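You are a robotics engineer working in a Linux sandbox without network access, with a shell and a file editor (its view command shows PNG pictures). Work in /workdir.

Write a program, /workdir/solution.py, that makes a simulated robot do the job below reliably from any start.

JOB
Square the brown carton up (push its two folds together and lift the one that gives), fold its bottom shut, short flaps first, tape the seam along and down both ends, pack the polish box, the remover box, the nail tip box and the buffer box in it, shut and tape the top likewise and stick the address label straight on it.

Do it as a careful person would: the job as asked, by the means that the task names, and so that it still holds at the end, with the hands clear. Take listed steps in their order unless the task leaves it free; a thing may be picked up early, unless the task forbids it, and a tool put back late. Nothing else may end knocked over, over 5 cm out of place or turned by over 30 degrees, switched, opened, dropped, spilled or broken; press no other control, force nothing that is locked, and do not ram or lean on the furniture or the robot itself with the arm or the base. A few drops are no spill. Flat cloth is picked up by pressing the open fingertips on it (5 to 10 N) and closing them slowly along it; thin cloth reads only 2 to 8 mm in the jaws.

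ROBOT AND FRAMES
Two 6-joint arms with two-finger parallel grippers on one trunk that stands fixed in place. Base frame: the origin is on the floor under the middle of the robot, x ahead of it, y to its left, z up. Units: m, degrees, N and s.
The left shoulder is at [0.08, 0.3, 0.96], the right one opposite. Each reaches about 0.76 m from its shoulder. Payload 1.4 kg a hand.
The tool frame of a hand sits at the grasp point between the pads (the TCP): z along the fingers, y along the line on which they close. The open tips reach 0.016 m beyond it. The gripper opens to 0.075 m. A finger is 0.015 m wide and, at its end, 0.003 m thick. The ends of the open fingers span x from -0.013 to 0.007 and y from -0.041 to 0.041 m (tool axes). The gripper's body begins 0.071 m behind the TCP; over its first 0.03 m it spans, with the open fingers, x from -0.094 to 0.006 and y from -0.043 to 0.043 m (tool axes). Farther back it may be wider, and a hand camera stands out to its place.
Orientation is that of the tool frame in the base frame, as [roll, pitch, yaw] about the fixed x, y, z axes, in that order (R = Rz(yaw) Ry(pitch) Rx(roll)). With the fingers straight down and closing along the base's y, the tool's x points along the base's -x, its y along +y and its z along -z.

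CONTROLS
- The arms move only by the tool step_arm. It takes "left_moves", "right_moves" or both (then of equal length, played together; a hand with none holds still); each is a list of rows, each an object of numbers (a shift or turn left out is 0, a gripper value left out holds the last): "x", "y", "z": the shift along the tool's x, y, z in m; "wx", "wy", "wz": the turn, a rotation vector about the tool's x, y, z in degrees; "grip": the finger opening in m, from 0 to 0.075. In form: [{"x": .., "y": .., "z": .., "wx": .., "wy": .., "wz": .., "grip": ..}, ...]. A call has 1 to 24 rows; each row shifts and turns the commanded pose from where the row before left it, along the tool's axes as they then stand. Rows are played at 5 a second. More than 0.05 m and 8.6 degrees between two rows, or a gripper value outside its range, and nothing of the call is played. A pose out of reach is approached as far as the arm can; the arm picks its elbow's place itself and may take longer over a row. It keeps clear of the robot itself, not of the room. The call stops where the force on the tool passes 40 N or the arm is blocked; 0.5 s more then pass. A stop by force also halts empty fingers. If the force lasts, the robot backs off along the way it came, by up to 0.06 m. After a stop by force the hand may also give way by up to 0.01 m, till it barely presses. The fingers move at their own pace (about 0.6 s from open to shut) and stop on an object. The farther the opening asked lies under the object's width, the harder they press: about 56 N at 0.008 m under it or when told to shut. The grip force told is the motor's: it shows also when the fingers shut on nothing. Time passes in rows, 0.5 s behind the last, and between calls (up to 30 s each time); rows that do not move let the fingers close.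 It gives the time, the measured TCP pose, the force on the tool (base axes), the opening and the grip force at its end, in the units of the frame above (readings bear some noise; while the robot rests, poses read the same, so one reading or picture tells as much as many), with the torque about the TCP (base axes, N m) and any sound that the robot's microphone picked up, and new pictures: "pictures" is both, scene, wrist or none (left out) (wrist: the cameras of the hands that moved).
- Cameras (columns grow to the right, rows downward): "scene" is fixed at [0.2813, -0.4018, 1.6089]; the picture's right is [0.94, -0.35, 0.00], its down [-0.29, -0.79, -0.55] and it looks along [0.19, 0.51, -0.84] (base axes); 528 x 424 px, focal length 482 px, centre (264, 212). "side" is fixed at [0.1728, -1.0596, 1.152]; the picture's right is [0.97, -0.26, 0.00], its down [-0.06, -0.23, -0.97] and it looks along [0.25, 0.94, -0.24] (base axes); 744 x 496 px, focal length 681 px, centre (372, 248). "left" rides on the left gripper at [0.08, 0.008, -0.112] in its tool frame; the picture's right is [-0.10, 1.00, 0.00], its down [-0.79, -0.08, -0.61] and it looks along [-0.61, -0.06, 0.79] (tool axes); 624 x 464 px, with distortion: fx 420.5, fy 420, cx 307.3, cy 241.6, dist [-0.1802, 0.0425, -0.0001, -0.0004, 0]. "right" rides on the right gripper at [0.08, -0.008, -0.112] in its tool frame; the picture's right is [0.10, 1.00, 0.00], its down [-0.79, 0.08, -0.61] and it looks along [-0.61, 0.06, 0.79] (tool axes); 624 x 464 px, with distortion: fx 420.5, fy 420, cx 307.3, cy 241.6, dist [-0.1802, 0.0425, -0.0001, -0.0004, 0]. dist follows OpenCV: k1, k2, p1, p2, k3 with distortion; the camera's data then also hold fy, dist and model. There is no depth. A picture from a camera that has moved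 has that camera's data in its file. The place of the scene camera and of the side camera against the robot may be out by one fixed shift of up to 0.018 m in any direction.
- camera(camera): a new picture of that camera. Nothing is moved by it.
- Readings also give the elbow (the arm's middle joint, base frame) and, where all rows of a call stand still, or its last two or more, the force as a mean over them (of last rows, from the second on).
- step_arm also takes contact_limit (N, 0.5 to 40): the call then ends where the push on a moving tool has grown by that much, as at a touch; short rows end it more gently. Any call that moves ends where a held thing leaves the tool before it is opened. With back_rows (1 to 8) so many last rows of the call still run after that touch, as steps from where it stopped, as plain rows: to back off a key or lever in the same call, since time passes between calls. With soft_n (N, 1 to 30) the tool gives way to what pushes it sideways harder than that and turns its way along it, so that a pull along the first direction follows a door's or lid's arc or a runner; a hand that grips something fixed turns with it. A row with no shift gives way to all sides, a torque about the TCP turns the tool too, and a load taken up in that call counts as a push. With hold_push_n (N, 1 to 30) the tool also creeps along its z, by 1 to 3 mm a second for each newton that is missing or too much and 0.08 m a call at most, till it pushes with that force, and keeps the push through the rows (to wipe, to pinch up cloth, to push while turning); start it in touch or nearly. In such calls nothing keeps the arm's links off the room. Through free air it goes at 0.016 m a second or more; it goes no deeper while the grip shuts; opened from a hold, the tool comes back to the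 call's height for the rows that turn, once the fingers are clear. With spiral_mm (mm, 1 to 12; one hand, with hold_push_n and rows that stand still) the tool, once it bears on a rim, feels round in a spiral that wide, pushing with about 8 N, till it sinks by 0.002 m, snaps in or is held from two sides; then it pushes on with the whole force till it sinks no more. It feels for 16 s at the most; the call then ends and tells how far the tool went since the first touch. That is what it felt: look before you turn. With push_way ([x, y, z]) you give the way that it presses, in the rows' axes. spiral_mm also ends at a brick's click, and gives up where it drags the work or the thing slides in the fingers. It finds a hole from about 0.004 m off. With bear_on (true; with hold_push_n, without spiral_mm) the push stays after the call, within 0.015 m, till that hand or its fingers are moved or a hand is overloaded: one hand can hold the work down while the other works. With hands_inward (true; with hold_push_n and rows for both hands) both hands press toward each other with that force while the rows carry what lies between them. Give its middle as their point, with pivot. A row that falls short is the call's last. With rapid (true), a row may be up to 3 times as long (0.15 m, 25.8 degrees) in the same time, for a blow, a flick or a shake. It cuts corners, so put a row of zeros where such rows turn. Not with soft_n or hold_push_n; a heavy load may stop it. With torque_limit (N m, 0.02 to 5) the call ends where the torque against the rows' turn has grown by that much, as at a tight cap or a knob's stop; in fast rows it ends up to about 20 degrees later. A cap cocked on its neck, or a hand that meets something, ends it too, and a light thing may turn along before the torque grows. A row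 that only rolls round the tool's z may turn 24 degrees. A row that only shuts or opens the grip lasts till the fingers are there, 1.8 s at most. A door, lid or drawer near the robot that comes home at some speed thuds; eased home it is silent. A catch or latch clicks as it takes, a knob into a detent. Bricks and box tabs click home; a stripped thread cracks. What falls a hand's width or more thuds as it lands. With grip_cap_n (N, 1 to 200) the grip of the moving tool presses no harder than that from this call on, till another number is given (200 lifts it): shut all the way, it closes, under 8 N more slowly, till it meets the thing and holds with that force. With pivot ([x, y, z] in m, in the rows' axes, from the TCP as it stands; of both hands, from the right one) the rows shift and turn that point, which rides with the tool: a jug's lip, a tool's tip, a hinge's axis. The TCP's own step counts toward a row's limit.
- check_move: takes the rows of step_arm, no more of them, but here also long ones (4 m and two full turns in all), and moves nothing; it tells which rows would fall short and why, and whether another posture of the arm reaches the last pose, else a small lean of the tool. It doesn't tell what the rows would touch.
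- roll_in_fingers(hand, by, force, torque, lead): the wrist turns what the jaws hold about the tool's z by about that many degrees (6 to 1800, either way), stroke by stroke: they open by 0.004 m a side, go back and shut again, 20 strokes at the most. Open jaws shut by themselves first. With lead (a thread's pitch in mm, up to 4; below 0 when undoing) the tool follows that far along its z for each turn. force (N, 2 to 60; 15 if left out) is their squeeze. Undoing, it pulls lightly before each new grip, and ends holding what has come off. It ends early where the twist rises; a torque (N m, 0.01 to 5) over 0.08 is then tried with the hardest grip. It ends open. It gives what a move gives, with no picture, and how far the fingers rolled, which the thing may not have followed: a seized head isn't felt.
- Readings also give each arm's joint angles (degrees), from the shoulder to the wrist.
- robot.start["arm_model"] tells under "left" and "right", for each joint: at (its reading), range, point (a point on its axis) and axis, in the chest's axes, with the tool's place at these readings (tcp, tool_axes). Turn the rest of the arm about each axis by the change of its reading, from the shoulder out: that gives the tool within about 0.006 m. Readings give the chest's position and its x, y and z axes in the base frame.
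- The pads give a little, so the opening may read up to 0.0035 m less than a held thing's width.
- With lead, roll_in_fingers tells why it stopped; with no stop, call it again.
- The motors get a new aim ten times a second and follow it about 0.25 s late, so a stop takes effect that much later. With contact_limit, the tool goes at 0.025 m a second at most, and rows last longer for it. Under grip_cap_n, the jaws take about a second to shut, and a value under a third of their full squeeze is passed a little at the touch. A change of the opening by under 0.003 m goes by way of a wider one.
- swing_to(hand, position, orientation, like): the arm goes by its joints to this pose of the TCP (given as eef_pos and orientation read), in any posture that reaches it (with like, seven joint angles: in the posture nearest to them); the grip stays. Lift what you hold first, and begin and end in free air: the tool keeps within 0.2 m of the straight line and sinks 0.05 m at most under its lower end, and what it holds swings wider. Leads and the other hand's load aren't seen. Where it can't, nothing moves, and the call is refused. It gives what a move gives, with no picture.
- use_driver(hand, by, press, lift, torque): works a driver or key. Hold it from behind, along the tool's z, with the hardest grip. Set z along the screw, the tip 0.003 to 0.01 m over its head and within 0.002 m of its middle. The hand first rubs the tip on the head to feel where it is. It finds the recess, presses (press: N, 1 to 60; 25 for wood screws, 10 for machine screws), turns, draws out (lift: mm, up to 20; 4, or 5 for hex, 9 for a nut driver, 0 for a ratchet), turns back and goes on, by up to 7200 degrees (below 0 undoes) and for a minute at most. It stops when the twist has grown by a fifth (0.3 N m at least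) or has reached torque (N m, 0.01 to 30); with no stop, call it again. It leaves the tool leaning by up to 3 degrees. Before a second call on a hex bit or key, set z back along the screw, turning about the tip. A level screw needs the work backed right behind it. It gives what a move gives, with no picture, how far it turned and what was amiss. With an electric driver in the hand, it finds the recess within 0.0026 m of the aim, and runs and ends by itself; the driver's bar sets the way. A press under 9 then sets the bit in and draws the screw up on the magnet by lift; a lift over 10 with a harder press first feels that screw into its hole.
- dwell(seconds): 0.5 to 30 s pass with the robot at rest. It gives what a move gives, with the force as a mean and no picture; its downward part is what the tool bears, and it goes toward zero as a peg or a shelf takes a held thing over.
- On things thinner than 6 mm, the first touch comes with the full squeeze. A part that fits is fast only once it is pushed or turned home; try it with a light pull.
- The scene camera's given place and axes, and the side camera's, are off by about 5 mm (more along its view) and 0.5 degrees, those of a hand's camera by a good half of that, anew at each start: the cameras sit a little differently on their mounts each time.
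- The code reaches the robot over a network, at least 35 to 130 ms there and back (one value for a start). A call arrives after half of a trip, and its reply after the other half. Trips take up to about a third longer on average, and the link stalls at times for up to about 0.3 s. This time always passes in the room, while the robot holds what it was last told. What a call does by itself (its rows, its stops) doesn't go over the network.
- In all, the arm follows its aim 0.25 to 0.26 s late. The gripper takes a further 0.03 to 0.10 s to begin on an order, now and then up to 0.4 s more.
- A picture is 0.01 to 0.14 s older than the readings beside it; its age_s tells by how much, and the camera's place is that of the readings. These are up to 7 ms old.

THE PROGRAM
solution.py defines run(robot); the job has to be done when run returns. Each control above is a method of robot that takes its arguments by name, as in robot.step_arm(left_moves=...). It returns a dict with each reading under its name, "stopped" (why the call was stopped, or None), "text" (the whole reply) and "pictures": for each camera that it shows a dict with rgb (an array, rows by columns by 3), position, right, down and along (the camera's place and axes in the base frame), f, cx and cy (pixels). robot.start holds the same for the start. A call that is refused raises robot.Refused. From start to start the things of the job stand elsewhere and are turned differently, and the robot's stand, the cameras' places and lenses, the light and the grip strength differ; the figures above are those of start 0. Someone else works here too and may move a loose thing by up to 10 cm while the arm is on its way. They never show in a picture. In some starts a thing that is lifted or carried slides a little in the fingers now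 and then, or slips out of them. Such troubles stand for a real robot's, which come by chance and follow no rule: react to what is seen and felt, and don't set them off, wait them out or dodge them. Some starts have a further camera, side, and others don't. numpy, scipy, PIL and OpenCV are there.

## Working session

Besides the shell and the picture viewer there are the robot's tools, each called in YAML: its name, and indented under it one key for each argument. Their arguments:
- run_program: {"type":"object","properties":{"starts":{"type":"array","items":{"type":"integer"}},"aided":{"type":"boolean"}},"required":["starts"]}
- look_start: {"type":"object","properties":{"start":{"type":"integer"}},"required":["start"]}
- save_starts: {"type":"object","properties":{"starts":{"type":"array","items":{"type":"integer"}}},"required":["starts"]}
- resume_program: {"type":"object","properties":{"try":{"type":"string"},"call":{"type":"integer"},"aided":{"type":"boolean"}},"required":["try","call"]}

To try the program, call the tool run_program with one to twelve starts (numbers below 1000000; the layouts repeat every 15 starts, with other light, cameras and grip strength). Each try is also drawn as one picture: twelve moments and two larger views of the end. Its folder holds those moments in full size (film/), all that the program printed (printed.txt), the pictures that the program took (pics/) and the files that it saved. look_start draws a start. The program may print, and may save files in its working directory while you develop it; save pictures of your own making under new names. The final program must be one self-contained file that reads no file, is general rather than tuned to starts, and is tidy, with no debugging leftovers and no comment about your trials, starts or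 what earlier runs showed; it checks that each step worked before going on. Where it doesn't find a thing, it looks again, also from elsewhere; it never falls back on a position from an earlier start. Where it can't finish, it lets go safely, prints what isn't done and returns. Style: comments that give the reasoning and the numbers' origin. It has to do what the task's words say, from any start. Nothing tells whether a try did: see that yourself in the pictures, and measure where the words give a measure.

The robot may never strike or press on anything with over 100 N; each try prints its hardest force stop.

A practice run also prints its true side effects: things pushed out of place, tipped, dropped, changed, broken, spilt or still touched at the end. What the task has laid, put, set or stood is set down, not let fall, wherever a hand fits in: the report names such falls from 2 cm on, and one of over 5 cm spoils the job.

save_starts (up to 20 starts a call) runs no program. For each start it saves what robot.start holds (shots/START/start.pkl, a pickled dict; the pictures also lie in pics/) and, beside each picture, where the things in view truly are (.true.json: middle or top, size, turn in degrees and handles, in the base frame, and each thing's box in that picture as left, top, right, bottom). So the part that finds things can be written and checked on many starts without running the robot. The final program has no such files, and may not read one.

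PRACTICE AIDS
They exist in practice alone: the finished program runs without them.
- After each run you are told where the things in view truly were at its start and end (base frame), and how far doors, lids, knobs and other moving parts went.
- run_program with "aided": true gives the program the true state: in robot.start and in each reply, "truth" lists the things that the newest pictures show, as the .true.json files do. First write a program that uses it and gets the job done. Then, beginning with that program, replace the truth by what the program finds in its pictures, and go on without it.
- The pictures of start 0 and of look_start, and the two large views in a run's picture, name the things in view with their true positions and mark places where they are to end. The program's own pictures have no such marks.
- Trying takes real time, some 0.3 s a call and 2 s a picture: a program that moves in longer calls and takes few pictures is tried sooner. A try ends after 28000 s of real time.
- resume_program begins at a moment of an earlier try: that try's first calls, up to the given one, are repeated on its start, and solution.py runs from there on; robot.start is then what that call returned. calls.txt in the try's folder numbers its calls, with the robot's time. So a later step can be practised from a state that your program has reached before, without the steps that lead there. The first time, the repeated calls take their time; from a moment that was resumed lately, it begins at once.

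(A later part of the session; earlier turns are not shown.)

run_program:
  starts: [208,228,218,219,221,243,233,234,236,217]
  aided: true

```text
start 208: the program ran to its end; ended at 1240 s after 578 calls; force stops 0; side effects: none; picture: runs/094_start208/film.png
truly, at the start (base frame, m): brown carton middle [0.424, -0.13, 0.742], turned -104.0 degrees; polish box middle [0.322, 0.22, 0.763], turned -88.0 degrees; brown carton inside top [0.383, -0.12, 0.819], turned -104.0 degrees; remover box middle [0.405, 0.223, 0.765], turned -88.0 degrees; nail tip box middle [0.326, 0.097, 0.757], turned -88.0 degrees; buffer box middle [0.409, 0.1, 0.759], turned -88.0 degrees; address label middle [0.518, 0.152, 0.821], turned -88.0 degrees; brown carton back bottom flap middle [0.304, -0.254, 0.751], turned to 0.0 degrees (shut 90.0, open 0.0); brown carton front bottom flap middle [0.341, -0.109, 0.742], turned to 0.1 degrees (shut 90.0, open 0.0); brown carton left bottom flap middle [0.352, -0.081, 0.748], turned to 0.0 degrees (shut 90.0, open 0.0); brown carton back wall middle [0.388, -0.275, 0.751], turned to 178.0 degrees (shut 90.0, open 0.0); brown carton left wall middle [0.432, -0.101, 0.748], turned to 2.0 degrees (shut 90.0, open 0.0); brown carton right bottom flap middle [0.3, -0.284, 0.744], turned to -0.0 degrees (shut 90.0, open 0.0); brown carton right wall middle [0.38, -0.305, 0.745], turned to 2.0 degrees (shut 90.0, open 0.0); brown carton back top flap middle [0.471, -0.296, 0.751], turned to -0.0 degrees (shut 90.0, open 0.0); brown carton front top flap middle [0.508, -0.151, 0.742], turned to -0.0 degrees (shut 90.0, open 0.0)
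truly, at the end (base frame, m): brown carton middle [0.47, -0.173, 0.79], turned -110.0 degrees; address label middle [0.381, -0.093, 0.84], turned 159.0 degrees; brown carton right top flap middle [0.374, -0.211, 0.834], turned to 90.0 degrees (shut 90.0, open 0.0); brown carton right wall middle [0.36, -0.247, 0.79], turned to 89.6 degrees (shut 90.0, open 0.0); brown carton front top flap middle [0.434, -0.16, 0.838], turned to 90.1 degrees (shut 90.0, open 0.0); brown carton back top flap middle [0.361, -0.134, 0.838], turned to 90.3 degrees (shut 90.0, open 0.0); red tape gun middle [0.436, -0.477, 0.775], turned 2.0 degrees; brown carton left top flap middle [0.421, -0.083, 0.834], turned to 90.0 degrees (shut 90.0, open 0.0); brown work board middle [0.445, -0.482, 0.743], turned -87.0 degrees; brown carton back wall middle [0.325, -0.121, 0.79], turned to 90.4 degrees (shut 90.0, open 0.0); green work board middle [0.449, 0.169, 0.743], turned -88.0 degrees; label feeder middle [0.555, 0.153, 0.783], turned -88.0 degrees
truly, parts that move: brown carton back bottom flap turns from 90 (shut) to 0 (open) degrees: 0 at the start, -1.5 to 90.3 on the way, 90 at the end; brown carton front bottom flap turns from 90 (shut) to 0 (open) degrees: 0.1 at the start, -1.5 to 90.3 on the way, 90 at the end; brown carton left bottom flap turns from 90 (shut) to 0 (open) degrees: 0 at the start, -4.2 to 97.2 on the way, 89.7 at the end; brown carton back wall turns from 90 (shut) to 0 (open) degrees: 178 at the start, 45 to 178 on the way, 90.4 at the end; brown carton left wall turns from 90 (shut) to 0 (open) degrees: 2 at the start, 2 to 135 on the way, 89.6 at the end; brown carton right bottom flap turns from 90 (shut) to 0 (open) degrees: -0 at the start, -6.9 to 96.8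 on the way, 89.7 at the end; brown carton right wall turns from 90 (shut) to 0 (open) degrees: 2 at the start, 2 to 135 on the way, 89.6 at the end; brown carton back top flap turns from 90 (shut) to 0 (open) degrees: -0 at the start, -1.5 to 90.3 on the way, 90.3 at the end
C[ 0.397 -0.147  0.79 ] y-20 p-90 r-0 w90 bT90 fT90 lT90 rT90

start 228: the program ran to its end; ended at 1247 s after 585 calls; force stops 0; side effects: none; picture: runs/094_start228/film.png
truly, at the start (base frame, m): brown carton middle [0.328, -0.053, 0.742], turned -78.0 degrees; polish box middle [0.563, 0.154, 0.763], turned 85.0 degrees; brown carton inside top [0.287, -0.062, 0.818], turned -78.0 degrees; remover box middle [0.48, 0.161, 0.765], turned 85.0 degrees; nail tip box middle [0.573, 0.276, 0.757], turned 85.0 degrees; buffer box middle [0.491, 0.283, 0.759], turned 85.0 degrees; address label middle [0.377, 0.245, 0.821], turned 85.0 degrees; label feeder middle [0.339, 0.248, 0.783], turned 85.0 degrees; green work board middle [0.443, 0.219, 0.743], turned 85.0 degrees; brown carton left bottom flap middle [0.241, -0.041, 0.748], turned to 0.0 degrees (shut 90.0, open 0.0); brown carton front bottom flap middle [0.244, -0.071, 0.742], turned to 0.0 degrees (shut 90.0, open 0.0); brown carton left wall middle [0.322, -0.024, 0.748], turned to 2.0 degrees (shut 90.0, open 0.0); brown carton back bottom flap middle [0.275, -0.218, 0.751], turned to 0.0 degrees (shut 90.0, open 0.0); brown carton back wall middle [0.36, -0.2, 0.751], turned to 178.0 degrees (shut 90.0, open 0.0); brown carton left top flap middle [0.402, -0.006, 0.748], turned to 0.0 degrees (shut 90.0, open 0.0); brown carton right bottom flap middle [0.286, -0.246, 0.744], turned to -0.0 degrees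 (shut 90.0, open 0.0)
truly, at the end (base frame, m): brown carton middle [0.416, -0.094, 0.79], turned -44.0 degrees; brown carton inside top [0.363, -0.149, 0.748], turned -44.0 degrees; address label middle [0.345, -0.181, 0.84], turned 44.0 degrees; brown carton right top flap middle [0.413, -0.2, 0.834], turned to 89.8 degrees (shut 90.0, open 0.0); brown carton back top flap middle [0.34, -0.18, 0.838], turned to 90.2 degrees (shut 90.0, open 0.0); label feeder middle [0.339, 0.248, 0.783], turned 85.0 degrees; red tape gun middle [0.327, -0.444, 0.775], turned 2.0 degrees; brown carton back wall middle [0.313, -0.208, 0.79], turned to 92.2 degrees (shut 90.0, open 0.0); brown carton right wall middle [0.441, -0.225, 0.79], turned to 87.8 degrees (shut 90.0, open 0.0); brown carton front top flap middle [0.39, -0.121, 0.838], turned to 90.0 degrees (shut 90.0, open 0.0); brown carton left top flap middle [0.316, -0.102, 0.834], turned to 89.8 degrees (shut 90.0, open 0.0); brown work board middle [0.337, -0.45, 0.743], turned -88.0 degrees; green work board middle [0.443, 0.219, 0.743], turned 85.0 degrees; brown carton back bottom flap middle [0.34, -0.18, 0.742], turned to 90.0 degrees (shut 90.0, open 0.0); leaflet middle [0.636, -0.243, 0.873], turned -90.0 degrees; brown carton left wall middle [0.288, -0.076, 0.79], turned to 87.8 degrees (shut 90.0, open 0.0)
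truly, parts that move: brown carton left bottom flap turns from 90 (shut) to 0 (open) degrees: 0 at the start, -3.4 to 97.3 on the way, 89.7 at the end; brown carton front bottom flap turns from 90 (shut) to 0 (open) degrees: 0 at the start, -1.5 to 90.3 on the way, 90 at the end; brown carton left wall turns from 90 (shut) to 0 (open) degrees: 2 at the start, 2 to 135 on the way, 87.8 at the end; brown carton back bottom flap turns from 90 (shut) to 0 (open) degrees: 0 at the start, -0.9 to 90.3 on the way, 90 at the end; brown carton back wall turns from 90 (shut) to 0 (open) degrees: 178 at the start, 45 to 178 on the way, 92.2 at the end; brown carton left top flap turns from 90 (shut) to 0 (open) degrees: 0 at the start, -0.9 to 96.4 on the way, 89.8 at the end; brown carton right bottom flap turns from 90 (shut) to 0 (open) degrees: -0 at the start, -5.2 to 97.8 on the way, 89.7 at the end; brown carton right wall turns from 90 (shut) to 0 (open) degrees: 2 at the start, 2 to 135 on the way, 87.8 at the end
C[ 0.365 -0.151  0.79 ] y46 p-90 r0 w88 bB90 bT90 fT90 lT90 rT90

start 218: the program ran to its end; ended at 1269 s after 618 calls; force stops 0; side effects: none; picture: runs/094_start218/film.png
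truly, at the start (base frame, m): brown carton middle [0.408, -0.027, 0.742], turned -79.0 degrees; polish box middle [0.51, 0.195, 0.763], turned 72.0 degrees; brown carton inside top [0.367, -0.035, 0.818], turned -79.0 degrees; remover box middle [0.431, 0.22, 0.765], turned 72.0 degrees; nail tip box middle [0.548, 0.312, 0.757], turned 72.0 degrees; buffer box middle [0.469, 0.338, 0.759], turned 72.0 degrees; address label middle [0.349, 0.326, 0.821], turned 72.0 degrees; brown carton left bottom flap middle [0.321, -0.014, 0.748], turned to 0.0 degrees (shut 90.0, open 0.0); brown carton front bottom flap middle [0.323, -0.044, 0.742], turned to 0.0 degrees (shut 90.0, open 0.0); label feeder middle [0.313, 0.337, 0.783], turned 72.0 degrees; brown carton left wall middle [0.402, 0.002, 0.748], turned to 2.0 degrees (shut 90.0, open 0.0); green work board middle [0.408, 0.286, 0.743], turned 72.0 degrees; brown carton back bottom flap middle [0.352, -0.191, 0.751], turned to 0.0 degrees (shut 90.0, open 0.0); brown carton left top flap middle [0.483, 0.018, 0.748], turned to 0.0 degrees (shut 90.0, open 0.0); brown carton right bottom flap middle [0.362, -0.22, 0.744], turned to -0.0 degrees (shut 90.0, open 0.0); brown carton back wall middle [0.437, -0.174, 0.751], turned to 178.0 degrees (shut 90.0, open 0.0)
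truly, at the end (base frame, m): brown carton middle [0.527, -0.1, 0.79], turned -81.0 degrees; brown carton inside top [0.452, -0.113, 0.748], turned -81.0 degrees; address label middle [0.423, -0.155, 0.84], turned 6.0 degrees; label feeder middle [0.313, 0.337, 0.783], turned 72.0 degrees; brown carton right top flap middle [0.462, -0.181, 0.834], turned to 89.7 degrees (shut 90.0, open 0.0); red tape gun middle [0.382, -0.424, 0.775], turned 8.0 degrees; brown carton back top flap middle [0.413, -0.12, 0.838], turned to 90.0 degrees (shut 90.0, open 0.0); brown carton right wall middle [0.468, -0.219, 0.79], turned to 89.5 degrees (shut 90.0, open 0.0); brown work board middle [0.393, -0.43, 0.743], turned -82.0 degrees; green work board middle [0.408, 0.286, 0.743], turned 72.0 degrees; brown carton front top flap middle [0.49, -0.107, 0.838], turned to 89.8 degrees (shut 90.0, open 0.0); brown carton back wall middle [0.376, -0.126, 0.79], turned to 90.5 degrees (shut 90.0, open 0.0); brown carton left top flap middle [0.441, -0.045, 0.834], turned to 89.7 degrees (shut 90.0, open 0.0)
truly, parts that move: brown carton left bottom flap turns from 90 (shut) to 0 (open) degrees: 0 at the start, -5.5 to 96.9 on the way, 89.7 at the end; brown carton front bottom flap turns from 90 (shut) to 0 (open) degrees: 0 at the start, 0 to 90.3 on the way, 90 at the end; brown carton left wall turns from 90 (shut) to 0 (open) degrees: 2 at the start, 2 to 135 on the way, 89.5 at the end; brown carton back bottom flap turns from 90 (shut) to 0 (open) degrees: 0 at the start, -0.3 to 90.3 on the way, 90 at the end; brown carton left top flap turns from 90 (shut) to 0 (open) degrees: 0 at the start, -2.2 to 93.4 on the way, 89.7 at the end; brown carton right bottom flap turns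 from 90 (shut) to 0 (open) degrees: -0 at the start, -7 to 98.6 on the way, 89.7 at the end; brown carton back wall turns from 90 (shut) to 0 (open) degrees: 178 at the start, 45 to 178 on the way, 90.5 at the end; brown carton right wall turns from 90 (shut) to 0 (open) degrees: 2 at the start, 2 to 135 on the way, 89.5 at the end
C[ 0.451 -0.113  0.79 ] y9 p-90 r-0 w90 bT90 fT90 lT90 rT90

start 219: the program ran to its end; ended at 1180 s after 586 calls; force stops 0; side effects: none; picture: runs/094_start219/film.png
truly, at the start (base frame, m): brown carton middle [0.441, -0.099, 0.742], turned -98.0 degrees; polish box middle [0.509, 0.089, 0.763], turned 28.0 degrees; brown carton inside top [0.399, -0.092, 0.818], turned -98.0 degrees; remover box middle [0.469, 0.162, 0.765], turned 28.0 degrees; nail tip box middle [0.617, 0.147, 0.757], turned 28.0 degrees; buffer box middle [0.578, 0.22, 0.759], turned 28.0 degrees; address label middle [0.483, 0.295, 0.821], turned 28.0 degrees; brown carton front bottom flap middle [0.355, -0.086, 0.742], turned to 0.0 degrees (shut 90.0, open 0.0); brown carton left bottom flap middle [0.364, -0.057, 0.748], turned to 0.0 degrees (shut 90.0, open 0.0); brown carton back bottom flap middle [0.333, -0.234, 0.751], turned to 0.0 degrees (shut 90.0, open 0.0); brown carton right bottom flap middle [0.333, -0.264, 0.744], turned to -0.0 degrees (shut 90.0, open 0.0); brown carton left wall middle [0.445, -0.069, 0.748], turned to 2.0 degrees (shut 90.0, open 0.0); brown carton back wall middle [0.419, -0.247, 0.751], turned to 178.0 degrees (shut 90.0, open 0.0); brown carton right wall middle [0.414, -0.277, 0.744], turned to 2.0 degrees (shut 90.0, open 0.0); green work board middle [0.498, 0.225, 0.743],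 turned 28.0 degrees; label feeder middle [0.465, 0.328, 0.783], turned 28.0 degrees
truly, at the end (base frame, m): brown carton middle [0.56, -0.213, 0.79], turned -134.0 degrees; brown carton inside top [0.505, -0.161, 0.748], turned -134.0 degrees; address label middle [0.469, -0.148, 0.84], turned -49.0 degrees; brown carton right top flap middle [0.454, -0.211, 0.834], turned to 89.7 degrees (shut 90.0, open 0.0); label feeder middle [0.465, 0.328, 0.783], turned 28.0 degrees; brown carton right wall middle [0.429, -0.24, 0.79], turned to 87.7 degrees (shut 90.0, open 0.0); brown carton front top flap middle [0.533, -0.187, 0.838], turned to 90.0 degrees (shut 90.0, open 0.0); brown carton back top flap middle [0.473, -0.138, 0.838], turned to 90.0 degrees (shut 90.0, open 0.0); red tape gun middle [0.489, -0.45, 0.775], turned 3.0 degrees; brown work board middle [0.503, -0.449, 0.743], turned -87.0 degrees; green work board middle [0.498, 0.225, 0.743], turned 28.0 degrees; brown carton back wall middle [0.445, -0.112, 0.79], turned to 92.3 degrees (shut 90.0, open 0.0); brown carton left top flap middle [0.551, -0.114, 0.834], turned to 89.7 degrees (shut 90.0, open 0.0)
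truly, parts that move: brown carton front bottom flap turns from 90 (shut) to 0 (open) degrees: 0 at the start, -1.5 to 90.3 on the way, 90 at the end; brown carton left bottom flap turns from 90 (shut) to 0 (open) degrees: 0 at the start, -3.4 to 97.2 on the way, 89.7 at the end; brown carton back bottom flap turns from 90 (shut) to 0 (open) degrees: 0 at the start, -1.5 to 90.3 on the way, 90 at the end; brown carton right bottom flap turns from 90 (shut) to 0 (open) degrees: -0 at the start, -9.6 to 99 on the way, 89.7 at the end; brown carton left wall turns from 90 (shut) to 0 (open) degrees: 2 at the start, 2 to 135 on the way, 87.7 at the end; brown carton back wall turns from 90 (shut) to 0 (open) degrees: 178 at the start, 45 to 178 on the way, 92.3 at the end; brown carton right wall turns from 90 (shut) to 0 (open) degrees: 2 at the start, 2 to 135 on the way, 87.7 at the end; brown carton right top flap turns from 90 (shut) to 0 (open) degrees: -0 at the start, -1 to 91.5 on the way, 89.7 at the end
C[ 0.503 -0.162  0.79 ] y-44 p-90 r-0 w88 rB90 bT90 fT90 lT90 rT90

start 221: the program ran to its end; ended at 1218 s after 572 calls; force stops 0; side effects: none; picture: runs/094_start221/film.png
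truly, at the start (base frame, m): brown carton middle [0.425, -0.09, 0.742], turned -90.0 degrees; polish box middle [0.625, 0.177, 0.763], turned 89.0 degrees; brown carton inside top [0.382, -0.09, 0.818], turned -90.0 degrees; remover box middle [0.542, 0.179, 0.765], turned 89.0 degrees; nail tip box middle [0.629, 0.3, 0.757], turned 89.0 degrees; buffer box middle [0.546, 0.302, 0.759], turned 89.0 degrees; address label middle [0.434, 0.257, 0.821], turned 89.0 degrees; label feeder middle [0.396, 0.258, 0.783], turned 89.0 degrees; brown carton left bottom flap middle [0.342, -0.06, 0.748], turned to 0.0 degrees (shut 90.0, open 0.0); brown carton front bottom flap middle [0.338, -0.09, 0.742], turned to 0.0 degrees (shut 90.0, open 0.0); brown carton left wall middle [0.425, -0.06, 0.748], turned to 2.0 degrees (shut 90.0, open 0.0); brown carton back bottom flap middle [0.338, -0.24, 0.751], turned to 0.0 degrees (shut 90.0, open 0.0); green work board middle [0.502, 0.235, 0.743], turned 89.0 degrees; brown carton back wall middle [0.425, -0.24, 0.751], turned to 178.0 degrees (shut 90.0, open 0.0); brown carton left top flap middle [0.507, -0.06, 0.748], turned to 0.0 degrees (shut 90.0, open 0.0); brown carton right bottom flap middle [0.342, -0.27, 0.744], turned to -0.0 degrees (shut 90.0, open 0.0)
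truly, at the end (base frame, m): brown carton middle [0.436, -0.066, 0.79], turned -41.0 degrees; brown carton inside top [0.385, -0.124, 0.748], turned -41.0 degrees; address label middle [0.364, -0.154, 0.84], turned 47.0 degrees; brown carton back top flap middle [0.365, -0.157, 0.838], turned to 90.1 degrees (shut 90.0, open 0.0); brown carton right top flap middle [0.438, -0.172, 0.834], turned to 89.8 degrees (shut 90.0, open 0.0); label feeder middle [0.397, 0.258, 0.783], turned 89.0 degrees; brown carton back wall middle [0.339, -0.185, 0.79], turned to 92.4 degrees (shut 90.0, open 0.0); red tape gun middle [0.436, -0.457, 0.775], turned 0.0 degrees; brown carton right wall middle [0.468, -0.196, 0.79], turned to 87.6 degrees (shut 90.0, open 0.0); brown carton front top flap middle [0.411, -0.095, 0.838], turned to 90.0 degrees (shut 90.0, open 0.0); brown carton left top flap middle [0.337, -0.079, 0.834], turned to 89.8 degrees (shut 90.0, open 0.0); brown work board middle [0.45, -0.46, 0.743], turned -90.0 degrees; brown carton back bottom flap middle [0.365, -0.157, 0.742], turned to 90.0 degrees (shut 90.0, open 0.0); green work board middle [0.502, 0.235, 0.743], turned 89.0 degrees; brown carton left wall middle [0.307, -0.055, 0.79], turned to 87.6 degrees (shut 90.0, open 0.0)
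truly, parts that move: brown carton left bottom flap turns from 90 (shut) to 0 (open) degrees: 0 at the start, -2.1 to 96.6 on the way, 89.7 at the end; brown carton front bottom flap turns from 90 (shut) to 0 (open) degrees: 0 at the start, -0.5 to 90.3 on the way, 90 at the end; brown carton left wall turns from 90 (shut) to 0 (open) degrees: 2 at the start, 2 to 135.1 on the way, 87.6 at the end; brown carton back bottom flap turns from 90 (shut) to 0 (open) degrees: 0 at the start, -1.1 to 90.3 on the way, 90 at the end; brown carton back wall turns from 90 (shut) to 0 (open) degrees: 178 at the start, 45 to 178 on the way, 92.4 at the end; brown carton left top flap turns from 90 (shut) to 0 (open) degrees: 0 at the start, -2.1 to 95.6 on the way, 89.8 at the end; brown carton right bottom flap turns from 90 (shut) to 0 (open) degrees: -0 at the start, -2.9 to 96.2 on the way, 89.7 at the end; brown carton right wall turns from 90 (shut) to 0 (open) degrees: 2 at the start, 2 to 135.1 on the way, 87.6 at the end
C[ 0.387 -0.125  0.79 ] y49 p-90 r0 w88 bB90 bT90 fT90 lT90 rT90

start 243: the program ran to its end; ended at 1296 s after 593 calls; force stops 0; side effects: none; picture: runs/094_start243/film.png
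truly, at the start (base frame, m): brown carton middle [0.328, -0.053, 0.742], turned -78.0 degrees; polish box middle [0.563, 0.154, 0.763], turned 85.0 degrees; brown carton inside top [0.287, -0.062, 0.818], turned -78.0 degrees; remover box middle [0.48, 0.161, 0.765], turned 85.0 degrees; nail tip box middle [0.573, 0.276, 0.757], turned 85.0 degrees; buffer box middle [0.491, 0.283, 0.759], turned 85.0 degrees; address label middle [0.377, 0.245, 0.821], turned 85.0 degrees; brown carton left bottom flap middle [0.241, -0.041, 0.748], turned to 0.0 degrees (shut 90.0, open 0.0); brown carton front bottom flap middle [0.244, -0.071, 0.742], turned to 0.0 degrees (shut 90.0, open 0.0); brown carton left wall middle [0.322, -0.024, 0.748], turned to 2.0 degrees (shut 90.0, open 0.0); label feeder middle [0.339, 0.248, 0.783], turned 85.0 degrees; brown carton left top flap middle [0.402, -0.006, 0.748], turned to 0.0 degrees (shut 90.0, open 0.0); brown carton front top flap middle [0.413, -0.035, 0.742], turned to 0.0 degrees (shut 90.0, open 0.0); brown carton back bottom flap middle [0.275, -0.218, 0.751], turned to 0.0 degrees (shut 90.0, open 0.0); brown carton back wall middle [0.36, -0.2, 0.751], turned to 178.0 degrees (shut 90.0, open 0.0); brown carton right bottom flap middle [0.286, -0.246, 0.744], turned to -0.0 degrees (shut 90.0, open 0.0)
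truly, at the end (base frame, m): brown carton middle [0.418, -0.164, 0.79], turned -41.0 degrees; brown carton inside top [0.368, -0.223, 0.748], turned -41.0 degrees; address label middle [0.354, -0.255, 0.84], turned 49.0 degrees; brown carton back top flap middle [0.348, -0.256, 0.838], turned to 90.1 degrees (shut 90.0, open 0.0); brown carton right top flap middle [0.422, -0.27, 0.834], turned to 89.8 degrees (shut 90.0, open 0.0); brown carton front top flap middle [0.393, -0.193, 0.838], turned to 89.9 degrees (shut 90.0, open 0.0); brown carton left top flap middle [0.32, -0.179, 0.834], turned to 89.8 degrees (shut 90.0, open 0.0); brown carton back wall middle [0.323, -0.285, 0.79], turned to 92.5 degrees (shut 90.0, open 0.0); brown carton right wall middle [0.452, -0.294, 0.79], turned to 87.5 degrees (shut 90.0, open 0.0); label feeder middle [0.339, 0.248, 0.783], turned 85.0 degrees; red tape gun middle [0.328, -0.447, 0.775], turned 2.0 degrees; brown carton left wall middle [0.289, -0.155, 0.79], turned to 87.5 degrees (shut 90.0, open 0.0); brown carton back bottom flap middle [0.348, -0.256, 0.742], turned to 90.0 degrees (shut 90.0, open 0.0); brown work board middle [0.337, -0.45, 0.743], turned -88.0 degrees; green work board middle [0.443, 0.219, 0.743], turned 85.0 degrees; leaflet middle [0.636, -0.243, 0.873], turned -90.0 degrees
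truly, parts that move: brown carton left bottom flap turns from 90 (shut) to 0 (open) degrees: 0 at the start, -2.8 to 97.3 on the way, 89.7 at the end; brown carton front bottom flap turns from 90 (shut) to 0 (open) degrees: 0 at the start, -2.7 to 90.3 on the way, 90 at the end; brown carton left wall turns from 90 (shut) to 0 (open) degrees: 2 at the start, 2 to 135 on the way, 87.5 at the end; brown carton left top flap turns from 90 (shut) to 0 (open) degrees: 0 at the start, -0.4 to 94.6 on the way, 89.8 at the end; brown carton front top flap turns from 90 (shut) to 0 (open) degrees: 0 at the start, -0.3 to 90.3 on the way, 89.9 at the end; brown carton back bottom flap turns from 90 (shut) to 0 (open) degrees: 0 at the start, 0 to 90.3 on the way, 90 at the end; brown carton back wall turns from 90 (shut) to 0 (open) degrees: 178 at the start, 45 to 178 on the way, 92.5 at the end; brown carton right bottom flap turns from 90 (shut) to 0 (open) degrees: -0 at the start, -6 to 97.4 on the way, 89.7 at the end
C[ 0.371 -0.224  0.79 ] y50 p-90 r-0 w88 bB90 rB90 bT90 fT90 lT90 rT90

start 233: the program ran to its end; ended at 1206 s after 568 calls; force stops 0; side effects: none; picture: runs/094_start233/film.png
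truly, at the start (base frame, m): brown carton middle [0.408, -0.027, 0.742], turned -79.0 degrees; polish box middle [0.51, 0.195, 0.763], turned 72.0 degrees; brown carton inside top [0.367, -0.035, 0.818], turned -79.0 degrees; remover box middle [0.431, 0.22, 0.765], turned 72.0 degrees; nail tip box middle [0.548, 0.312, 0.757], turned 72.0 degrees; buffer box middle [0.469, 0.337, 0.759], turned 72.0 degrees; address label middle [0.35, 0.326, 0.821], turned 72.0 degrees; label feeder middle [0.313, 0.337, 0.783], turned 72.0 degrees; brown carton left bottom flap middle [0.321, -0.014, 0.748], turned to 0.0 degrees (shut 90.0, open 0.0); brown carton front bottom flap middle [0.323, -0.044, 0.742], turned to 0.0 degrees (shut 90.0, open 0.0); green work board middle [0.408, 0.286, 0.743], turned 72.0 degrees; brown carton left wall middle [0.402, 0.002, 0.748], turned to 2.0 degrees (shut 90.0, open 0.0); brown carton back bottom flap middle [0.352, -0.191, 0.751], turned to 0.0 degrees (shut 90.0, open 0.0); brown carton right bottom flap middle [0.362, -0.22, 0.744], turned to -0.0 degrees (shut 90.0, open 0.0); brown carton back wall middle [0.437, -0.174, 0.751], turned to 178.0 degrees (shut 90.0, open 0.0); brown carton left top flap middle [0.483, 0.018, 0.748], turned to 0.0 degrees (shut 90.0, open 0.0)
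truly, at the end (base frame, m): brown carton middle [0.405, -0.106, 0.79], turned -54.0 degrees; brown carton inside top [0.343, -0.152, 0.748], turned -54.0 degrees; address label middle [0.329, -0.193, 0.84], turned 31.0 degrees; brown carton left top flap middle [0.303, -0.097, 0.834], turned to 89.7 degrees (shut 90.0, open 0.0); brown carton back top flap middle [0.312, -0.176, 0.838], turned to 90.0 degrees (shut 90.0, open 0.0); brown carton front top flap middle [0.374, -0.129, 0.838], turned to 89.8 degrees (shut 90.0, open 0.0); brown carton right top flap middle [0.383, -0.208, 0.834], turned to 89.7 degrees (shut 90.0, open 0.0); brown carton back wall middle [0.282, -0.198, 0.79], turned to 90.7 degrees (shut 90.0, open 0.0); brown carton right wall middle [0.406, -0.239, 0.79], turned to 89.3 degrees (shut 90.0, open 0.0); red tape gun middle [0.381, -0.432, 0.775], turned 7.0 degrees; brown work board middle [0.393, -0.43, 0.743], turned -82.0 degrees
truly, parts that move: brown carton left bottom flap turns from 90 (shut) to 0 (open) degrees: 0 at the start, -2.9 to 95.8 on the way, 89.7 at the end; brown carton front bottom flap turns from 90 (shut) to 0 (open) degrees: 0 at the start, 0 to 90.3 on the way, 90 at the end; brown carton left wall turns from 90 (shut) to 0 (open) degrees: 2 at the start, 2 to 135 on the way, 89.3 at the end; brown carton back bottom flap turns from 90 (shut) to 0 (open) degrees: 0 at the start, -1.7 to 90.3 on the way, 90 at the end; brown carton right bottom flap turns from 90 (shut) to 0 (open) degrees: -0 at the start, -2.5 to 98.7 on the way, 89.7 at the end; brown carton back wall turns from 90 (shut) to 0 (open) degrees: 178 at the start, 45 to 178 on the way, 90.7 at the end; brown carton left top flap turns from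 90 (shut) to 0 (open) degrees: 0 at the start, -0.5 to 90 on the way, 89.7 at the end; brown carton right wall turns from 90 (shut) to 0 (open) degrees: 2 at the start, 2 to 135 on the way, 89.3 at the end
FAILED stick_label Trouble('the label is not seen straight on the carton')
C[ 0.343 -0.152  0.79 ] y36 p-90 r-0 w89 bT90 fT90 lT90 rT90

start 234: the program ran to its end; ended at 1379 s after 716 calls; force stops 9, the hardest at 56 N; side effects: order tips is still touched; picture: runs/094_start234/film.png
truly, at the start (base frame, m): brown carton middle [0.441, -0.099, 0.742], turned -99.0 degrees; polish box middle [0.509, 0.089, 0.763], turned 28.0 degrees; brown carton inside top [0.399, -0.092, 0.818], turned -99.0 degrees; remover box middle [0.469, 0.162, 0.765], turned 28.0 degrees; nail tip box middle [0.617, 0.147, 0.757], turned 28.0 degrees; buffer box middle [0.578, 0.22, 0.759], turned 28.0 degrees; address label middle [0.483, 0.294, 0.821], turned 28.0 degrees; brown carton left bottom flap middle [0.364, -0.057, 0.748], turned to 0.0 degrees (shut 90.0, open 0.0); brown carton front bottom flap middle [0.355, -0.086, 0.742], turned to 0.0 degrees (shut 90.0, open 0.0); green work board middle [0.498, 0.225, 0.743], turned 28.0 degrees; label feeder middle [0.465, 0.328, 0.783], turned 28.0 degrees; brown carton back bottom flap middle [0.333, -0.234, 0.751], turned to 0.0 degrees (shut 90.0, open 0.0); brown carton left wall middle [0.445, -0.069, 0.748], turned to 2.0 degrees (shut 90.0, open 0.0); brown carton right bottom flap middle [0.333, -0.265, 0.744], turned to -0.0 degrees (shut 90.0, open 0.0); brown carton back wall middle [0.419, -0.247, 0.751], turned to 178.0 degrees (shut 90.0, open 0.0); brown carton right wall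 middle [0.414, -0.277, 0.744], turned to 2.0 degrees (shut 90.0, open 0.0)
truly, at the end (base frame, m): brown carton middle [0.453, -0.259, 0.79], turned -98.0 degrees; polish box middle [0.36, -0.21, 0.764], turned -8.0 degrees; remover box middle [0.32, -0.259, 0.793], turned -98.0 degrees; nail tip box middle [0.353, -0.285, 0.883], turned -8.0 degrees; buffer box middle [0.578, 0.22, 0.759], turned 28.0 degrees; brown carton back top flap middle [0.299, -0.244, 0.876], turned to -1.3 degrees (shut 90.0, open 0.0); brown carton right top flap middle [0.362, -0.357, 0.873], turned to 0.6 degrees (shut 90.0, open 0.0); brown carton back wall middle [0.3, -0.244, 0.79], turned to 92.5 degrees (shut 90.0, open 0.0); brown carton front top flap middle [0.453, -0.259, 0.877], turned to 0.4 degrees (shut 90.0, open 0.0); brown carton right wall middle [0.362, -0.357, 0.79], turned to 87.5 degrees (shut 90.0, open 0.0); brown carton left top flap middle [0.391, -0.147, 0.872], turned to 1.5 degrees (shut 90.0, open 0.0); brown carton back bottom flap middle [0.338, -0.249, 0.742], turned to 89.9 degrees (shut 90.0, open 0.0); brown carton right bottom flap middle [0.366, -0.319, 0.746], turned to 89.7 degrees (shut 90.0, open 0.0); brown carton front bottom flap middle [0.416, -0.254, 0.742], turned to 89.9 degrees (shut 90.0, open 0.0); brown carton left wall middle [0.391, -0.146, 0.79], turned to 87.5 degrees (shut 90.0, open 0.0); brown carton left bottom flap middle [0.388, -0.184, 0.746], turned to 89.7 degrees (shut 90.0, open 0.0)
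truly, parts that move: brown carton left bottom flap turns from 90 (shut) to 0 (open) degrees: 0 at the start, -3.8 to 97.9 on the way, 89.7 at the end; brown carton front bottom flap turns from 90 (shut) to 0 (open) degrees: 0 at the start, -1 to 90.3 on the way, 89.9 at the end; brown carton back bottom flap turns from 90 (shut) to 0 (open) degrees: 0 at the start, 0 to 90.3 on the way, 89.9 at the end; brown carton left wall turns from 90 (shut) to 0 (open) degrees: 2 at the start, 2 to 135 on the way, 87.5 at the end; brown carton right bottom flap turns from 90 (shut) to 0 (open) degrees: -0 at the start, -8.4 to 96.2 on the way, 89.7 at the end; brown carton back wall turns from 90 (shut) to 0 (open) degrees: 178 at the start, 45 to 178 on the way, 92.5 at the end; brown carton right wall turns from 90 (shut) to 0 (open) degrees: 2 at the start, 2 to 135 on the way, 87.5 at the end; brown carton right top flap turns from 90 (shut) to 0 (open) degrees: -0 at the start, -2.7 to 4.4 on the way, 0.6 at the end
FAILED pack Trouble('the nail tip box is not in the carton')
C[ 0.376 -0.252  0.79 ] y-8 p-90 r0 w88 fB90 lB90 bT-1 fT0 lT2 rT1

start 236: the program ran to its end; ended at 1309 s after 623 calls; force stops 0; side effects: none; picture: runs/094_start236/film.png
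truly, at the start (base frame, m): brown carton middle [0.425, -0.09, 0.742], turned -90.0 degrees; polish box middle [0.626, 0.177, 0.763], turned 88.0 degrees; brown carton inside top [0.382, -0.09, 0.818], turned -90.0 degrees; remover box middle [0.543, 0.179, 0.765], turned 89.0 degrees; nail tip box middle [0.629, 0.3, 0.757], turned 89.0 degrees; buffer box middle [0.546, 0.302, 0.759], turned 88.0 degrees; address label middle [0.435, 0.257, 0.821], turned 89.0 degrees; label feeder middle [0.397, 0.258, 0.783], turned 88.0 degrees; brown carton left bottom flap middle [0.342, -0.06, 0.748], turned to 0.0 degrees (shut 90.0, open 0.0); brown carton front bottom flap middle [0.338, -0.09, 0.742], turned to 0.0 degrees (shut 90.0, open 0.0); brown carton left wall middle [0.425, -0.06, 0.748], turned to 2.0 degrees (shut 90.0, open 0.0); brown carton back bottom flap middle [0.338, -0.24, 0.751], turned to 0.0 degrees (shut 90.0, open 0.0); brown carton back wall middle [0.425, -0.24, 0.751], turned to 178.0 degrees (shut 90.0, open 0.0); brown carton right bottom flap middle [0.342, -0.27, 0.744], turned to -0.0 degrees (shut 90.0, open 0.0); green work board middle [0.502, 0.235, 0.743], turned 88.0 degrees; brown carton left top flap middle [0.507, -0.06, 0.748], turned to 0.0 degrees (shut 90.0, open 0.0)
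truly, at the end (base frame, m): brown carton middle [0.436, -0.073, 0.79], turned -43.0 degrees; brown carton inside top [0.384, -0.129, 0.748], turned -43.0 degrees; address label middle [0.363, -0.159, 0.84], turned 43.0 degrees; brown carton back top flap middle [0.361, -0.161, 0.838], turned to 90.0 degrees (shut 90.0, open 0.0); brown carton right top flap middle [0.436, -0.178, 0.834], turned to 89.7 degrees (shut 90.0, open 0.0); label feeder middle [0.397, 0.258, 0.783], turned 89.0 degrees; brown carton back wall middle [0.336, -0.189, 0.79], turned to 91.7 degrees (shut 90.0, open 0.0); brown carton right wall middle [0.465, -0.203, 0.79], turned to 88.3 degrees (shut 90.0, open 0.0); red tape gun middle [0.445, -0.457, 0.775], turned 0.0 degrees; brown carton front top flap middle [0.41, -0.101, 0.838], turned to 89.8 degrees (shut 90.0, open 0.0); brown carton left top flap middle [0.336, -0.084, 0.834], turned to 89.7 degrees (shut 90.0, open 0.0); brown work board middle [0.45, -0.46, 0.743], turned -90.0 degrees; green work board middle [0.502, 0.235, 0.743], turned 88.0 degrees; brown carton left wall middle [0.307, -0.059, 0.79], turned to 88.3 degrees (shut 90.0, open 0.0)
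truly, parts that move: brown carton left bottom flap turns from 90 (shut) to 0 (open) degrees: 0 at the start, -4.1 to 97.8 on the way, 89.7 at the end; brown carton front bottom flap turns from 90 (shut) to 0 (open) degrees: 0 at the start, -1.6 to 90.3 on the way, 90 at the end; brown carton left wall turns from 90 (shut) to 0 (open) degrees: 2 at the start, 2 to 135 on the way, 88.3 at the end; brown carton back bottom flap turns from 90 (shut) to 0 (open) degrees: 0 at the start, -1.6 to 90.3 on the way, 90 at the end; brown carton back wall turns from 90 (shut) to 0 (open) degrees: 178 at the start, 45 to 178 on the way, 91.7 at the end; brown carton right bottom flap turns from 90 (shut) to 0 (open) degrees: -0 at the start, -2.3 to 95.6 on the way, 89.7 at the end; brown carton left top flap turns from 90 (shut) to 0 (open) degrees: 0 at the start, -1.5 to 92.6 on the way, 89.7 at the end; brown carton right wall turns from 90 (shut) to 0 (open) degrees: 2 at the start, 2 to 135 on the way, 88.3 at the end
C[ 0.386 -0.131  0.79 ] y48 p-90 r-0 w88 bT90 fT90 lT90 rT90

start 217: the program ran to its end; ended at 1655 s after 846 calls; force stops 0; side effects: none; picture: runs/094_start217/film.png
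truly, at the start (base frame, m): brown carton middle [0.502, -0.121, 0.742], turned -67.0 degrees; polish box middle [0.523, 0.099, 0.763], turned 9.0 degrees; brown carton inside top [0.464, -0.137, 0.818], turned -67.0 degrees; remover box middle [0.51, 0.181, 0.765], turned 9.0 degrees; nail tip box middle [0.645, 0.119, 0.757], turned 9.0 degrees; buffer box middle [0.632, 0.201, 0.759], turned 9.0 degrees; address label middle [0.567, 0.302, 0.821], turned 9.0 degrees; brown carton left bottom flap middle [0.415, -0.125, 0.748], turned to 0.0 degrees (shut 90.0, open 0.0); brown carton front bottom flap middle [0.423, -0.154, 0.742], turned to 0.0 degrees (shut 90.0, open 0.0); brown carton left wall middle [0.491, -0.093, 0.748], turned to 2.0 degrees (shut 90.0, open 0.0); brown carton back bottom flap middle [0.481, -0.292, 0.751], turned to 0.0 degrees (shut 90.0, open 0.0); brown carton right bottom flap middle [0.496, -0.319, 0.744], turned to -0.0 degrees (shut 90.0, open 0.0); brown carton left top flap middle [0.567, -0.061, 0.748], turned to 0.0 degrees (shut 90.0, open 0.0); brown carton back wall middle [0.561, -0.259, 0.751], turned to 178.0 degrees (shut 90.0, open 0.0); green work board middle [0.558, 0.232, 0.743], turned 9.0 degrees; brown carton front top flap middle [0.582, -0.087, 0.742], turned to 0.0 degrees (shut 90.0, open 0.0)
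truly, at the end (base frame, m): brown carton middle [0.533, -0.078, 0.79], turned -54.0 degrees; address label middle [0.424, -0.113, 0.84], turned -145.0 degrees; brown carton back top flap middle [0.44, -0.146, 0.838], turned to 90.0 degrees (shut 90.0, open 0.0); brown carton right top flap middle [0.511, -0.179, 0.834], turned to 89.7 degrees (shut 90.0, open 0.0); brown carton back wall middle [0.409, -0.168, 0.79], turned to 90.2 degrees (shut 90.0, open 0.0); brown carton right wall middle [0.534, -0.21, 0.79], turned to 89.8 degrees (shut 90.0, open 0.0); brown carton front top flap middle [0.502, -0.1, 0.838], turned to 90.0 degrees (shut 90.0, open 0.0); label feeder middle [0.561, 0.339, 0.783], turned 9.0 degrees; red tape gun middle [0.519, -0.475, 0.775], turned -6.0 degrees; brown carton left top flap middle [0.431, -0.067, 0.834], turned to 89.7 degrees (shut 90.0, open 0.0); brown work board middle [0.541, -0.498, 0.743], turned -97.0 degrees; brown carton back bottom flap middle [0.44, -0.146, 0.742], turned to 90.0 degrees (shut 90.0, open 0.0); green work board middle [0.558, 0.232, 0.743], turned 9.0 degrees
truly, parts that move: brown carton left bottom flap turns from 90 (shut) to 0 (open) degrees: 0 at the start, -1.8 to 95.5 on the way, 89.7 at the end; brown carton front bottom flap turns from 90 (shut) to 0 (open) degrees: 0 at the start, -1.5 to 90.3 on the way, 90 at the end; brown carton left wall turns from 90 (shut) to 0 (open) degrees: 2 at the start, 2 to 135 on the way, 89.8 at the end; brown carton back bottom flap turns from 90 (shut) to 0 (open) degrees: 0 at the start, -5 to 90.3 on the way, 90 at the end; brown carton right bottom flap turns from 90 (shut) to 0 (open) degrees: -0 at the start, -7.8 to 98.9 on the way, 89.7 at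 the end; brown carton left top flap turns from 90 (shut) to 0 (open) degrees: 0 at the start, -2.5 to 90.4 on the way, 89.7 at the end; brown carton back wall turns from 90 (shut) to 0 (open) degrees: 178 at the start, 45 to 178 on the way, 90.2 at the end; brown carton front top flap turns from 90 (shut) to 0 (open) degrees: 0 at the start, -2.1 to 90.3 on the way, 90 at the end
C[ 0.471 -0.123  0.79 ] y36 p-90 r-0 w90 bB90 bT90 fT90 lT90 rT90
```

```bash
cd /workdir; cp -r src src_094; for s in 228 218 219 221 243 233 236; do echo "-- $s"; grep -E "line_up:|press_label:" runs/094_start$s/log.txt | grep -v "fit.*card" | awk '/press_label/{n++} n<=8' | tail -10 | sed 's/<lay_label:[0-9]*//; s/ p-90.*//; s/label_off:[0-9]*<line_up:[0-9]*//; s/ t[0-9]* / /; s/press_label:/p/' | cut -c1-150; done
```

```text
-- 228
#555 line_up:2375 R[.357 -.21 .868] e[0 -1 1] F[0 0 -1] w0 LAB[.346 -.18 .858] 43.0 
   fit209  white m1.00 0.348 -0.179 134.8 16.0 7.1 0.1s true ([0.346, -0.18, 0.858], 43.0)
   search choose:847<p2394 80 50 cost 2.98 !! 0.6s
#560 p2400 R[.357 -.211 .854] e[0 -1 1] F[-1 0 0] w0 LAB[.347 -.179 .849] 45.0 
#561 p2401 L[.333 -.151 .847] e[-2 -4 5] F[-1 3 8] w20 LAB[.346 -.179 .849] 46.0 
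#562 p2402 R[.357 -.212 .854] e[0 -1 1] F[0 0 -1] w6 LAB[.346 -.18 .85 ] 45.0 | C[.365 -.151 .79 ] y46
#563 p2404 L[.379 -.19 .848] e[-3 0 -1] F[0 1 1] w20 LAB[.347 -.179 .85 ] 44.0 
#564 p2406 L[.377 -.19 .845] e[0 -10 15] F[-2 4 15] w20 LAB[.347 -.178 .852] 44.0 
#565 p2407 R[.334 -.243 .863] e[0 -1 3] F[0 0 -1] w6 LAB[.346 -.181 .848] 44.0 
#566 p2408 R[.334 -.243 .864] e[0 -1 4] F[0 0 -1] w0 LAB[.346 -.181 .847] 44.0 
-- 218
#587 line_up:2375 R[.418 -.184 .868] e[1 -1 -2] F[0 0 -1] w0 LAB[.425 -.151 .857] 8.0 
   fit287  white m1.00 0.424 -0.150 100.1 18.0 11.4 0.0s true ([0.425, -0.151, 0.857], 8.0)
   search choose:847<p2394 90.2 41.7 cost 5.42 !! 0.8s
#592 p2400 R[.415 -.188 .854] e[1 0 -2] F[0 1 0] w0 LAB[.424 -.154 .85 ] 9.0 
#593 p2401 L[.431 -.119 .845] e[4 0 3] F[-1 0 3] w20 LAB[.424 -.154 .85 ] 10.0 
#594 p2402 R[.416 -.188 .854] e[1 0 -2] F[0 0 1] w6 LAB[.425 -.154 .849] 10.0 | C[.451 -.114 .79 ] y9
#595 p2404 L[.445 -.149 .849] e[2 4 -1] F[0 0 0] w20 LAB[.425 -.154 .849] 10.0 
#596 p2406 L[.447 -.152 .844] e[8 -7 13] F[0 0 7] w20 LAB[.426 -.155 .85 ] 7.0 
#597 p2407 R[.394 -.221 .861] e[1 0 -3] F[0 0 -1] w6 LAB[.424 -.155 .845] 6.0 | C[.452 -.114 .79 ] y9
#598 p2408 R[.394 -.221 .862] e[2 -1 -2] F[0 1 1] w0 LAB[.424 -.155 .845] 6.0 | C[.452 -.114 .79 ] y9
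-- 219
#556 line_up:2375 L[.432 -.167 .869] e[-1 2 -2] F[1 -1 -1] w0 LAB[.465 -.15 .857] -44.0 | C[.502 -.163 .79 ] y-43
   fit214  white m1.00 0.463 -0.151 46.8 11.5 11.5 0.0s true ([0.465, -0.149, 0.857], -44.0)
   search choose:847<p2394 84.2 47 cost 0.57 0.2s
#561 p2400 L[.436 -.165 .856] e[-1 1 0] F[0 0 0] w0 LAB[.47 -.148 .849] -45.0 
#562 p2401 R[.498 -.133 .846] e[1 0 3] F[0 0 2] w20 LAB[.47 -.148 .849] -45.0 
#563 p2402 L[.436 -.165 .857] e[-1 1 0] F[0 -1 0] w6 LAB[.47 -.148 .849] -45.0 
#564 p2404 R[.472 -.169 .853] e[1 -1 3] F[0 0 1] w20 LAB[.47 -.148 .849] -45.0 
#565 p2406 R[.469 -.171 .844] e[2 2 8] F[-2 0 4] w20 LAB[.471 -.151 .853] -47.0 
#566 p2407 L[.399 -.153 .862] e[1 2 -2] F[0 0 0] w6 LAB[.469 -.148 .842] -49.0 
#567 p2408 L[.399 -.153 .863] e[1 2 -1] F[0 -2 0] w0 LAB[.469 -.148 .842] -49.0 
-- 221
#541 line_up:2375 R[.377 -.184 .865] e[1 -1 1] F[0 2 1] w0 LAB[.366 -.158 .857] 46.0 
   fit188  white m0.99 0.362 -0.156 137.5 16.0 3.0 0.0s true ([0.366, -0.158, 0.857], 46.0)
   search choose:847<p2394 8.77 51.7 cost 5.15 !! 0.9s
#546 p2400 R[.375 -.183 .85 ] e[1 -2 0] F[0 0 2] w0 LAB[.365 -.155 .847] 46.0 
#547 p2401 L[.354 -.119 .848] e[2 1 6] F[-3 2 7] w19 LAB[.365 -.155 .848] 46.0 
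#548 p2402 R[.375 -.183 .848] e[1 -2 -2] F[0 -2 1] w7 LAB[.365 -.155 .847] 46.0 | C[.386 -.126 .79 ] y49
#549 p2404 L[.404 -.162 .851] e[0 1 2] F[0 -1 1] w20 LAB[.364 -.154 .845] 48.0 | C[.388 -.126 .79 ] y49
#550 p2406 L[.406 -.163 .846] e[9 -6 14] F[-2 3 10] w19 LAB[.365 -.154 .848] 47.0 
#551 p2407 R[.347 -.21 .857] e[0 0 -1] F[0 0 -2] w5 LAB[.364 -.154 .844] 47.0 
#552 p2408 R[.346 -.209 .858] e[-1 0 -1] F[0 0 0] w0 LAB[.364 -.154 .843] 47.0 
-- 243
#561 line_up:2375 R[.358 -.277 .863] e[-1 -1 -2] F[1 0 -2] w0 LAB[.345 -.248 .855] 50.0 
   fit199  white m0.99 0.347 -0.246 140.3 16.4 5.0 0.0s true ([0.345, -0.248, 0.855], 50.0)
   search choose:847<p2394 76.3 45.5 cost 3.33 !! 0.7s
#566 p2400 R[.363 -.277 .85 ] e[-1 -2 -1] F[-1 0 0] w0 LAB[.351 -.248 .847] 49.0 
#567 p2401 L[.334 -.219 .848] e[-2 -4 8] F[0 4 10] w20 LAB[.351 -.248 .847] 49.0 
#568 p2402 R[.364 -.278 .849] e[0 -3 -2] F[0 0 2] w6 LAB[.352 -.249 .846] 50.0 | C[.368 -.219 .79 ] y49
#569 p2404 L[.386 -.257 .85 ] e[-3 0 1] F[0 0 3] w20 LAB[.352 -.248 .849] 50.0 
#570 p2406 L[.384 -.257 .846] e[1 -11 19] F[-4 8 15] w20 LAB[.353 -.248 .85 ] 49.0 
#571 p2407 R[.338 -.305 .857] e[0 0 -2] F[0 1 1] w6 LAB[.352 -.249 .842] 49.0 
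#572 p2408 R[.338 -.305 .857] e[0 0 -2] F[-1 0 1] w0 LAB[.352 -.249 .842] 49.0 
-- 233
#538 line_up:2375 R[.334 -.228 .873] e[2 -4 2] F[0 0 0] w0 LAB[.331 -.193 .86 ] 34.0 | C[.343 -.153 .79 ] y36
   fit186  white m0.99 0.333 -0.194 125.9 8.1 14.8 0.0s true ([0.331, -0.193, 0.86], 34.0)
   search choose:847<p2394 104 41.4 cost 3.04 !! 0.7s
#543 p2400 R[.332 -.228 .859] e[2 -3 1] F[-1 0 0] w0 LAB[.329 -.192 .851] 35.0 
#544 p2401 L[.322 -.167 .847] e[1 -4 5] F[0 0 2] w20 LAB[.33 -.192 .851] 36.0 
#545 p2402 R[.332 -.228 .858] e[1 -3 1] F[0 -1 0] w6 LAB[.33 -.192 .85 ] 36.0 
#546 p2404 L[.349 -.189 .852] e[0 -1 2] F[0 0 2] w20 LAB[.33 -.191 .852] 36.0 | C[.343 -.152 .79 ] y36
#547 p2406 L[.348 -.191 .846] e[3 -11 15] F[0 1 7] w20 LAB[.33 -.191 .852] 31.0 
#548 p2407 R[.328 -.267 .865] e[3 -3 1] F[0 1 1] w6 LAB[.329 -.193 .845] 31.0 
#549 p2408 R[.327 -.267 .865] e[2 -3 1] F[1 -1 -1] w0 LAB[.329 -.193 .845] 31.0 
-- 236
#591 line_up:2375 R[.371 -.188 .864] e[-1 -3 0] F[1 0 2] w0 LAB[.363 -.159 .858] 46.0 
   fit252  white m1.00 0.362 -0.157 136.5 16.6 -1.4 0.0s true ([0.363, -0.159, 0.858], 46.0)
   search choose:847<p2394 114 35.2 cost 7.49 !! 0.8s
#596 p2400 R[.372 -.19 .85 ] e[-1 -4 1] F[-1 0 1] w0 LAB[.365 -.159 .848] 45.0 
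#597 p2401 L[.354 -.126 .848] e[4 -2 6] F[-1 1 2] w20 LAB[.365 -.159 .848] 45.0 
#598 p2402 R[.372 -.19 .85 ] e[-1 -4 1] F[0 0 1] w6 LAB[.364 -.159 .847] 44.0 
#599 p2404 L[.401 -.167 .855] e[3 1 4] F[0 0 0] w20 LAB[.364 -.159 .847] 44.0 
#600 p2406 L[.401 -.169 .848] e[3 -7 15] F[0 0 6] w20 LAB[.364 -.158 .847] 43.0 | C[.386 -.131 .79 ] y48
#601 p2407 R[.343 -.217 .858] e[-1 -5 0] F[0 -1 1] w6 LAB[.364 -.159 .843] 43.0 
#602 p2408 R[.344 -.217 .858] e[-1 -4 0] F[0 0 0] w0 LAB[.364 -.159 .843] 43.0 
```

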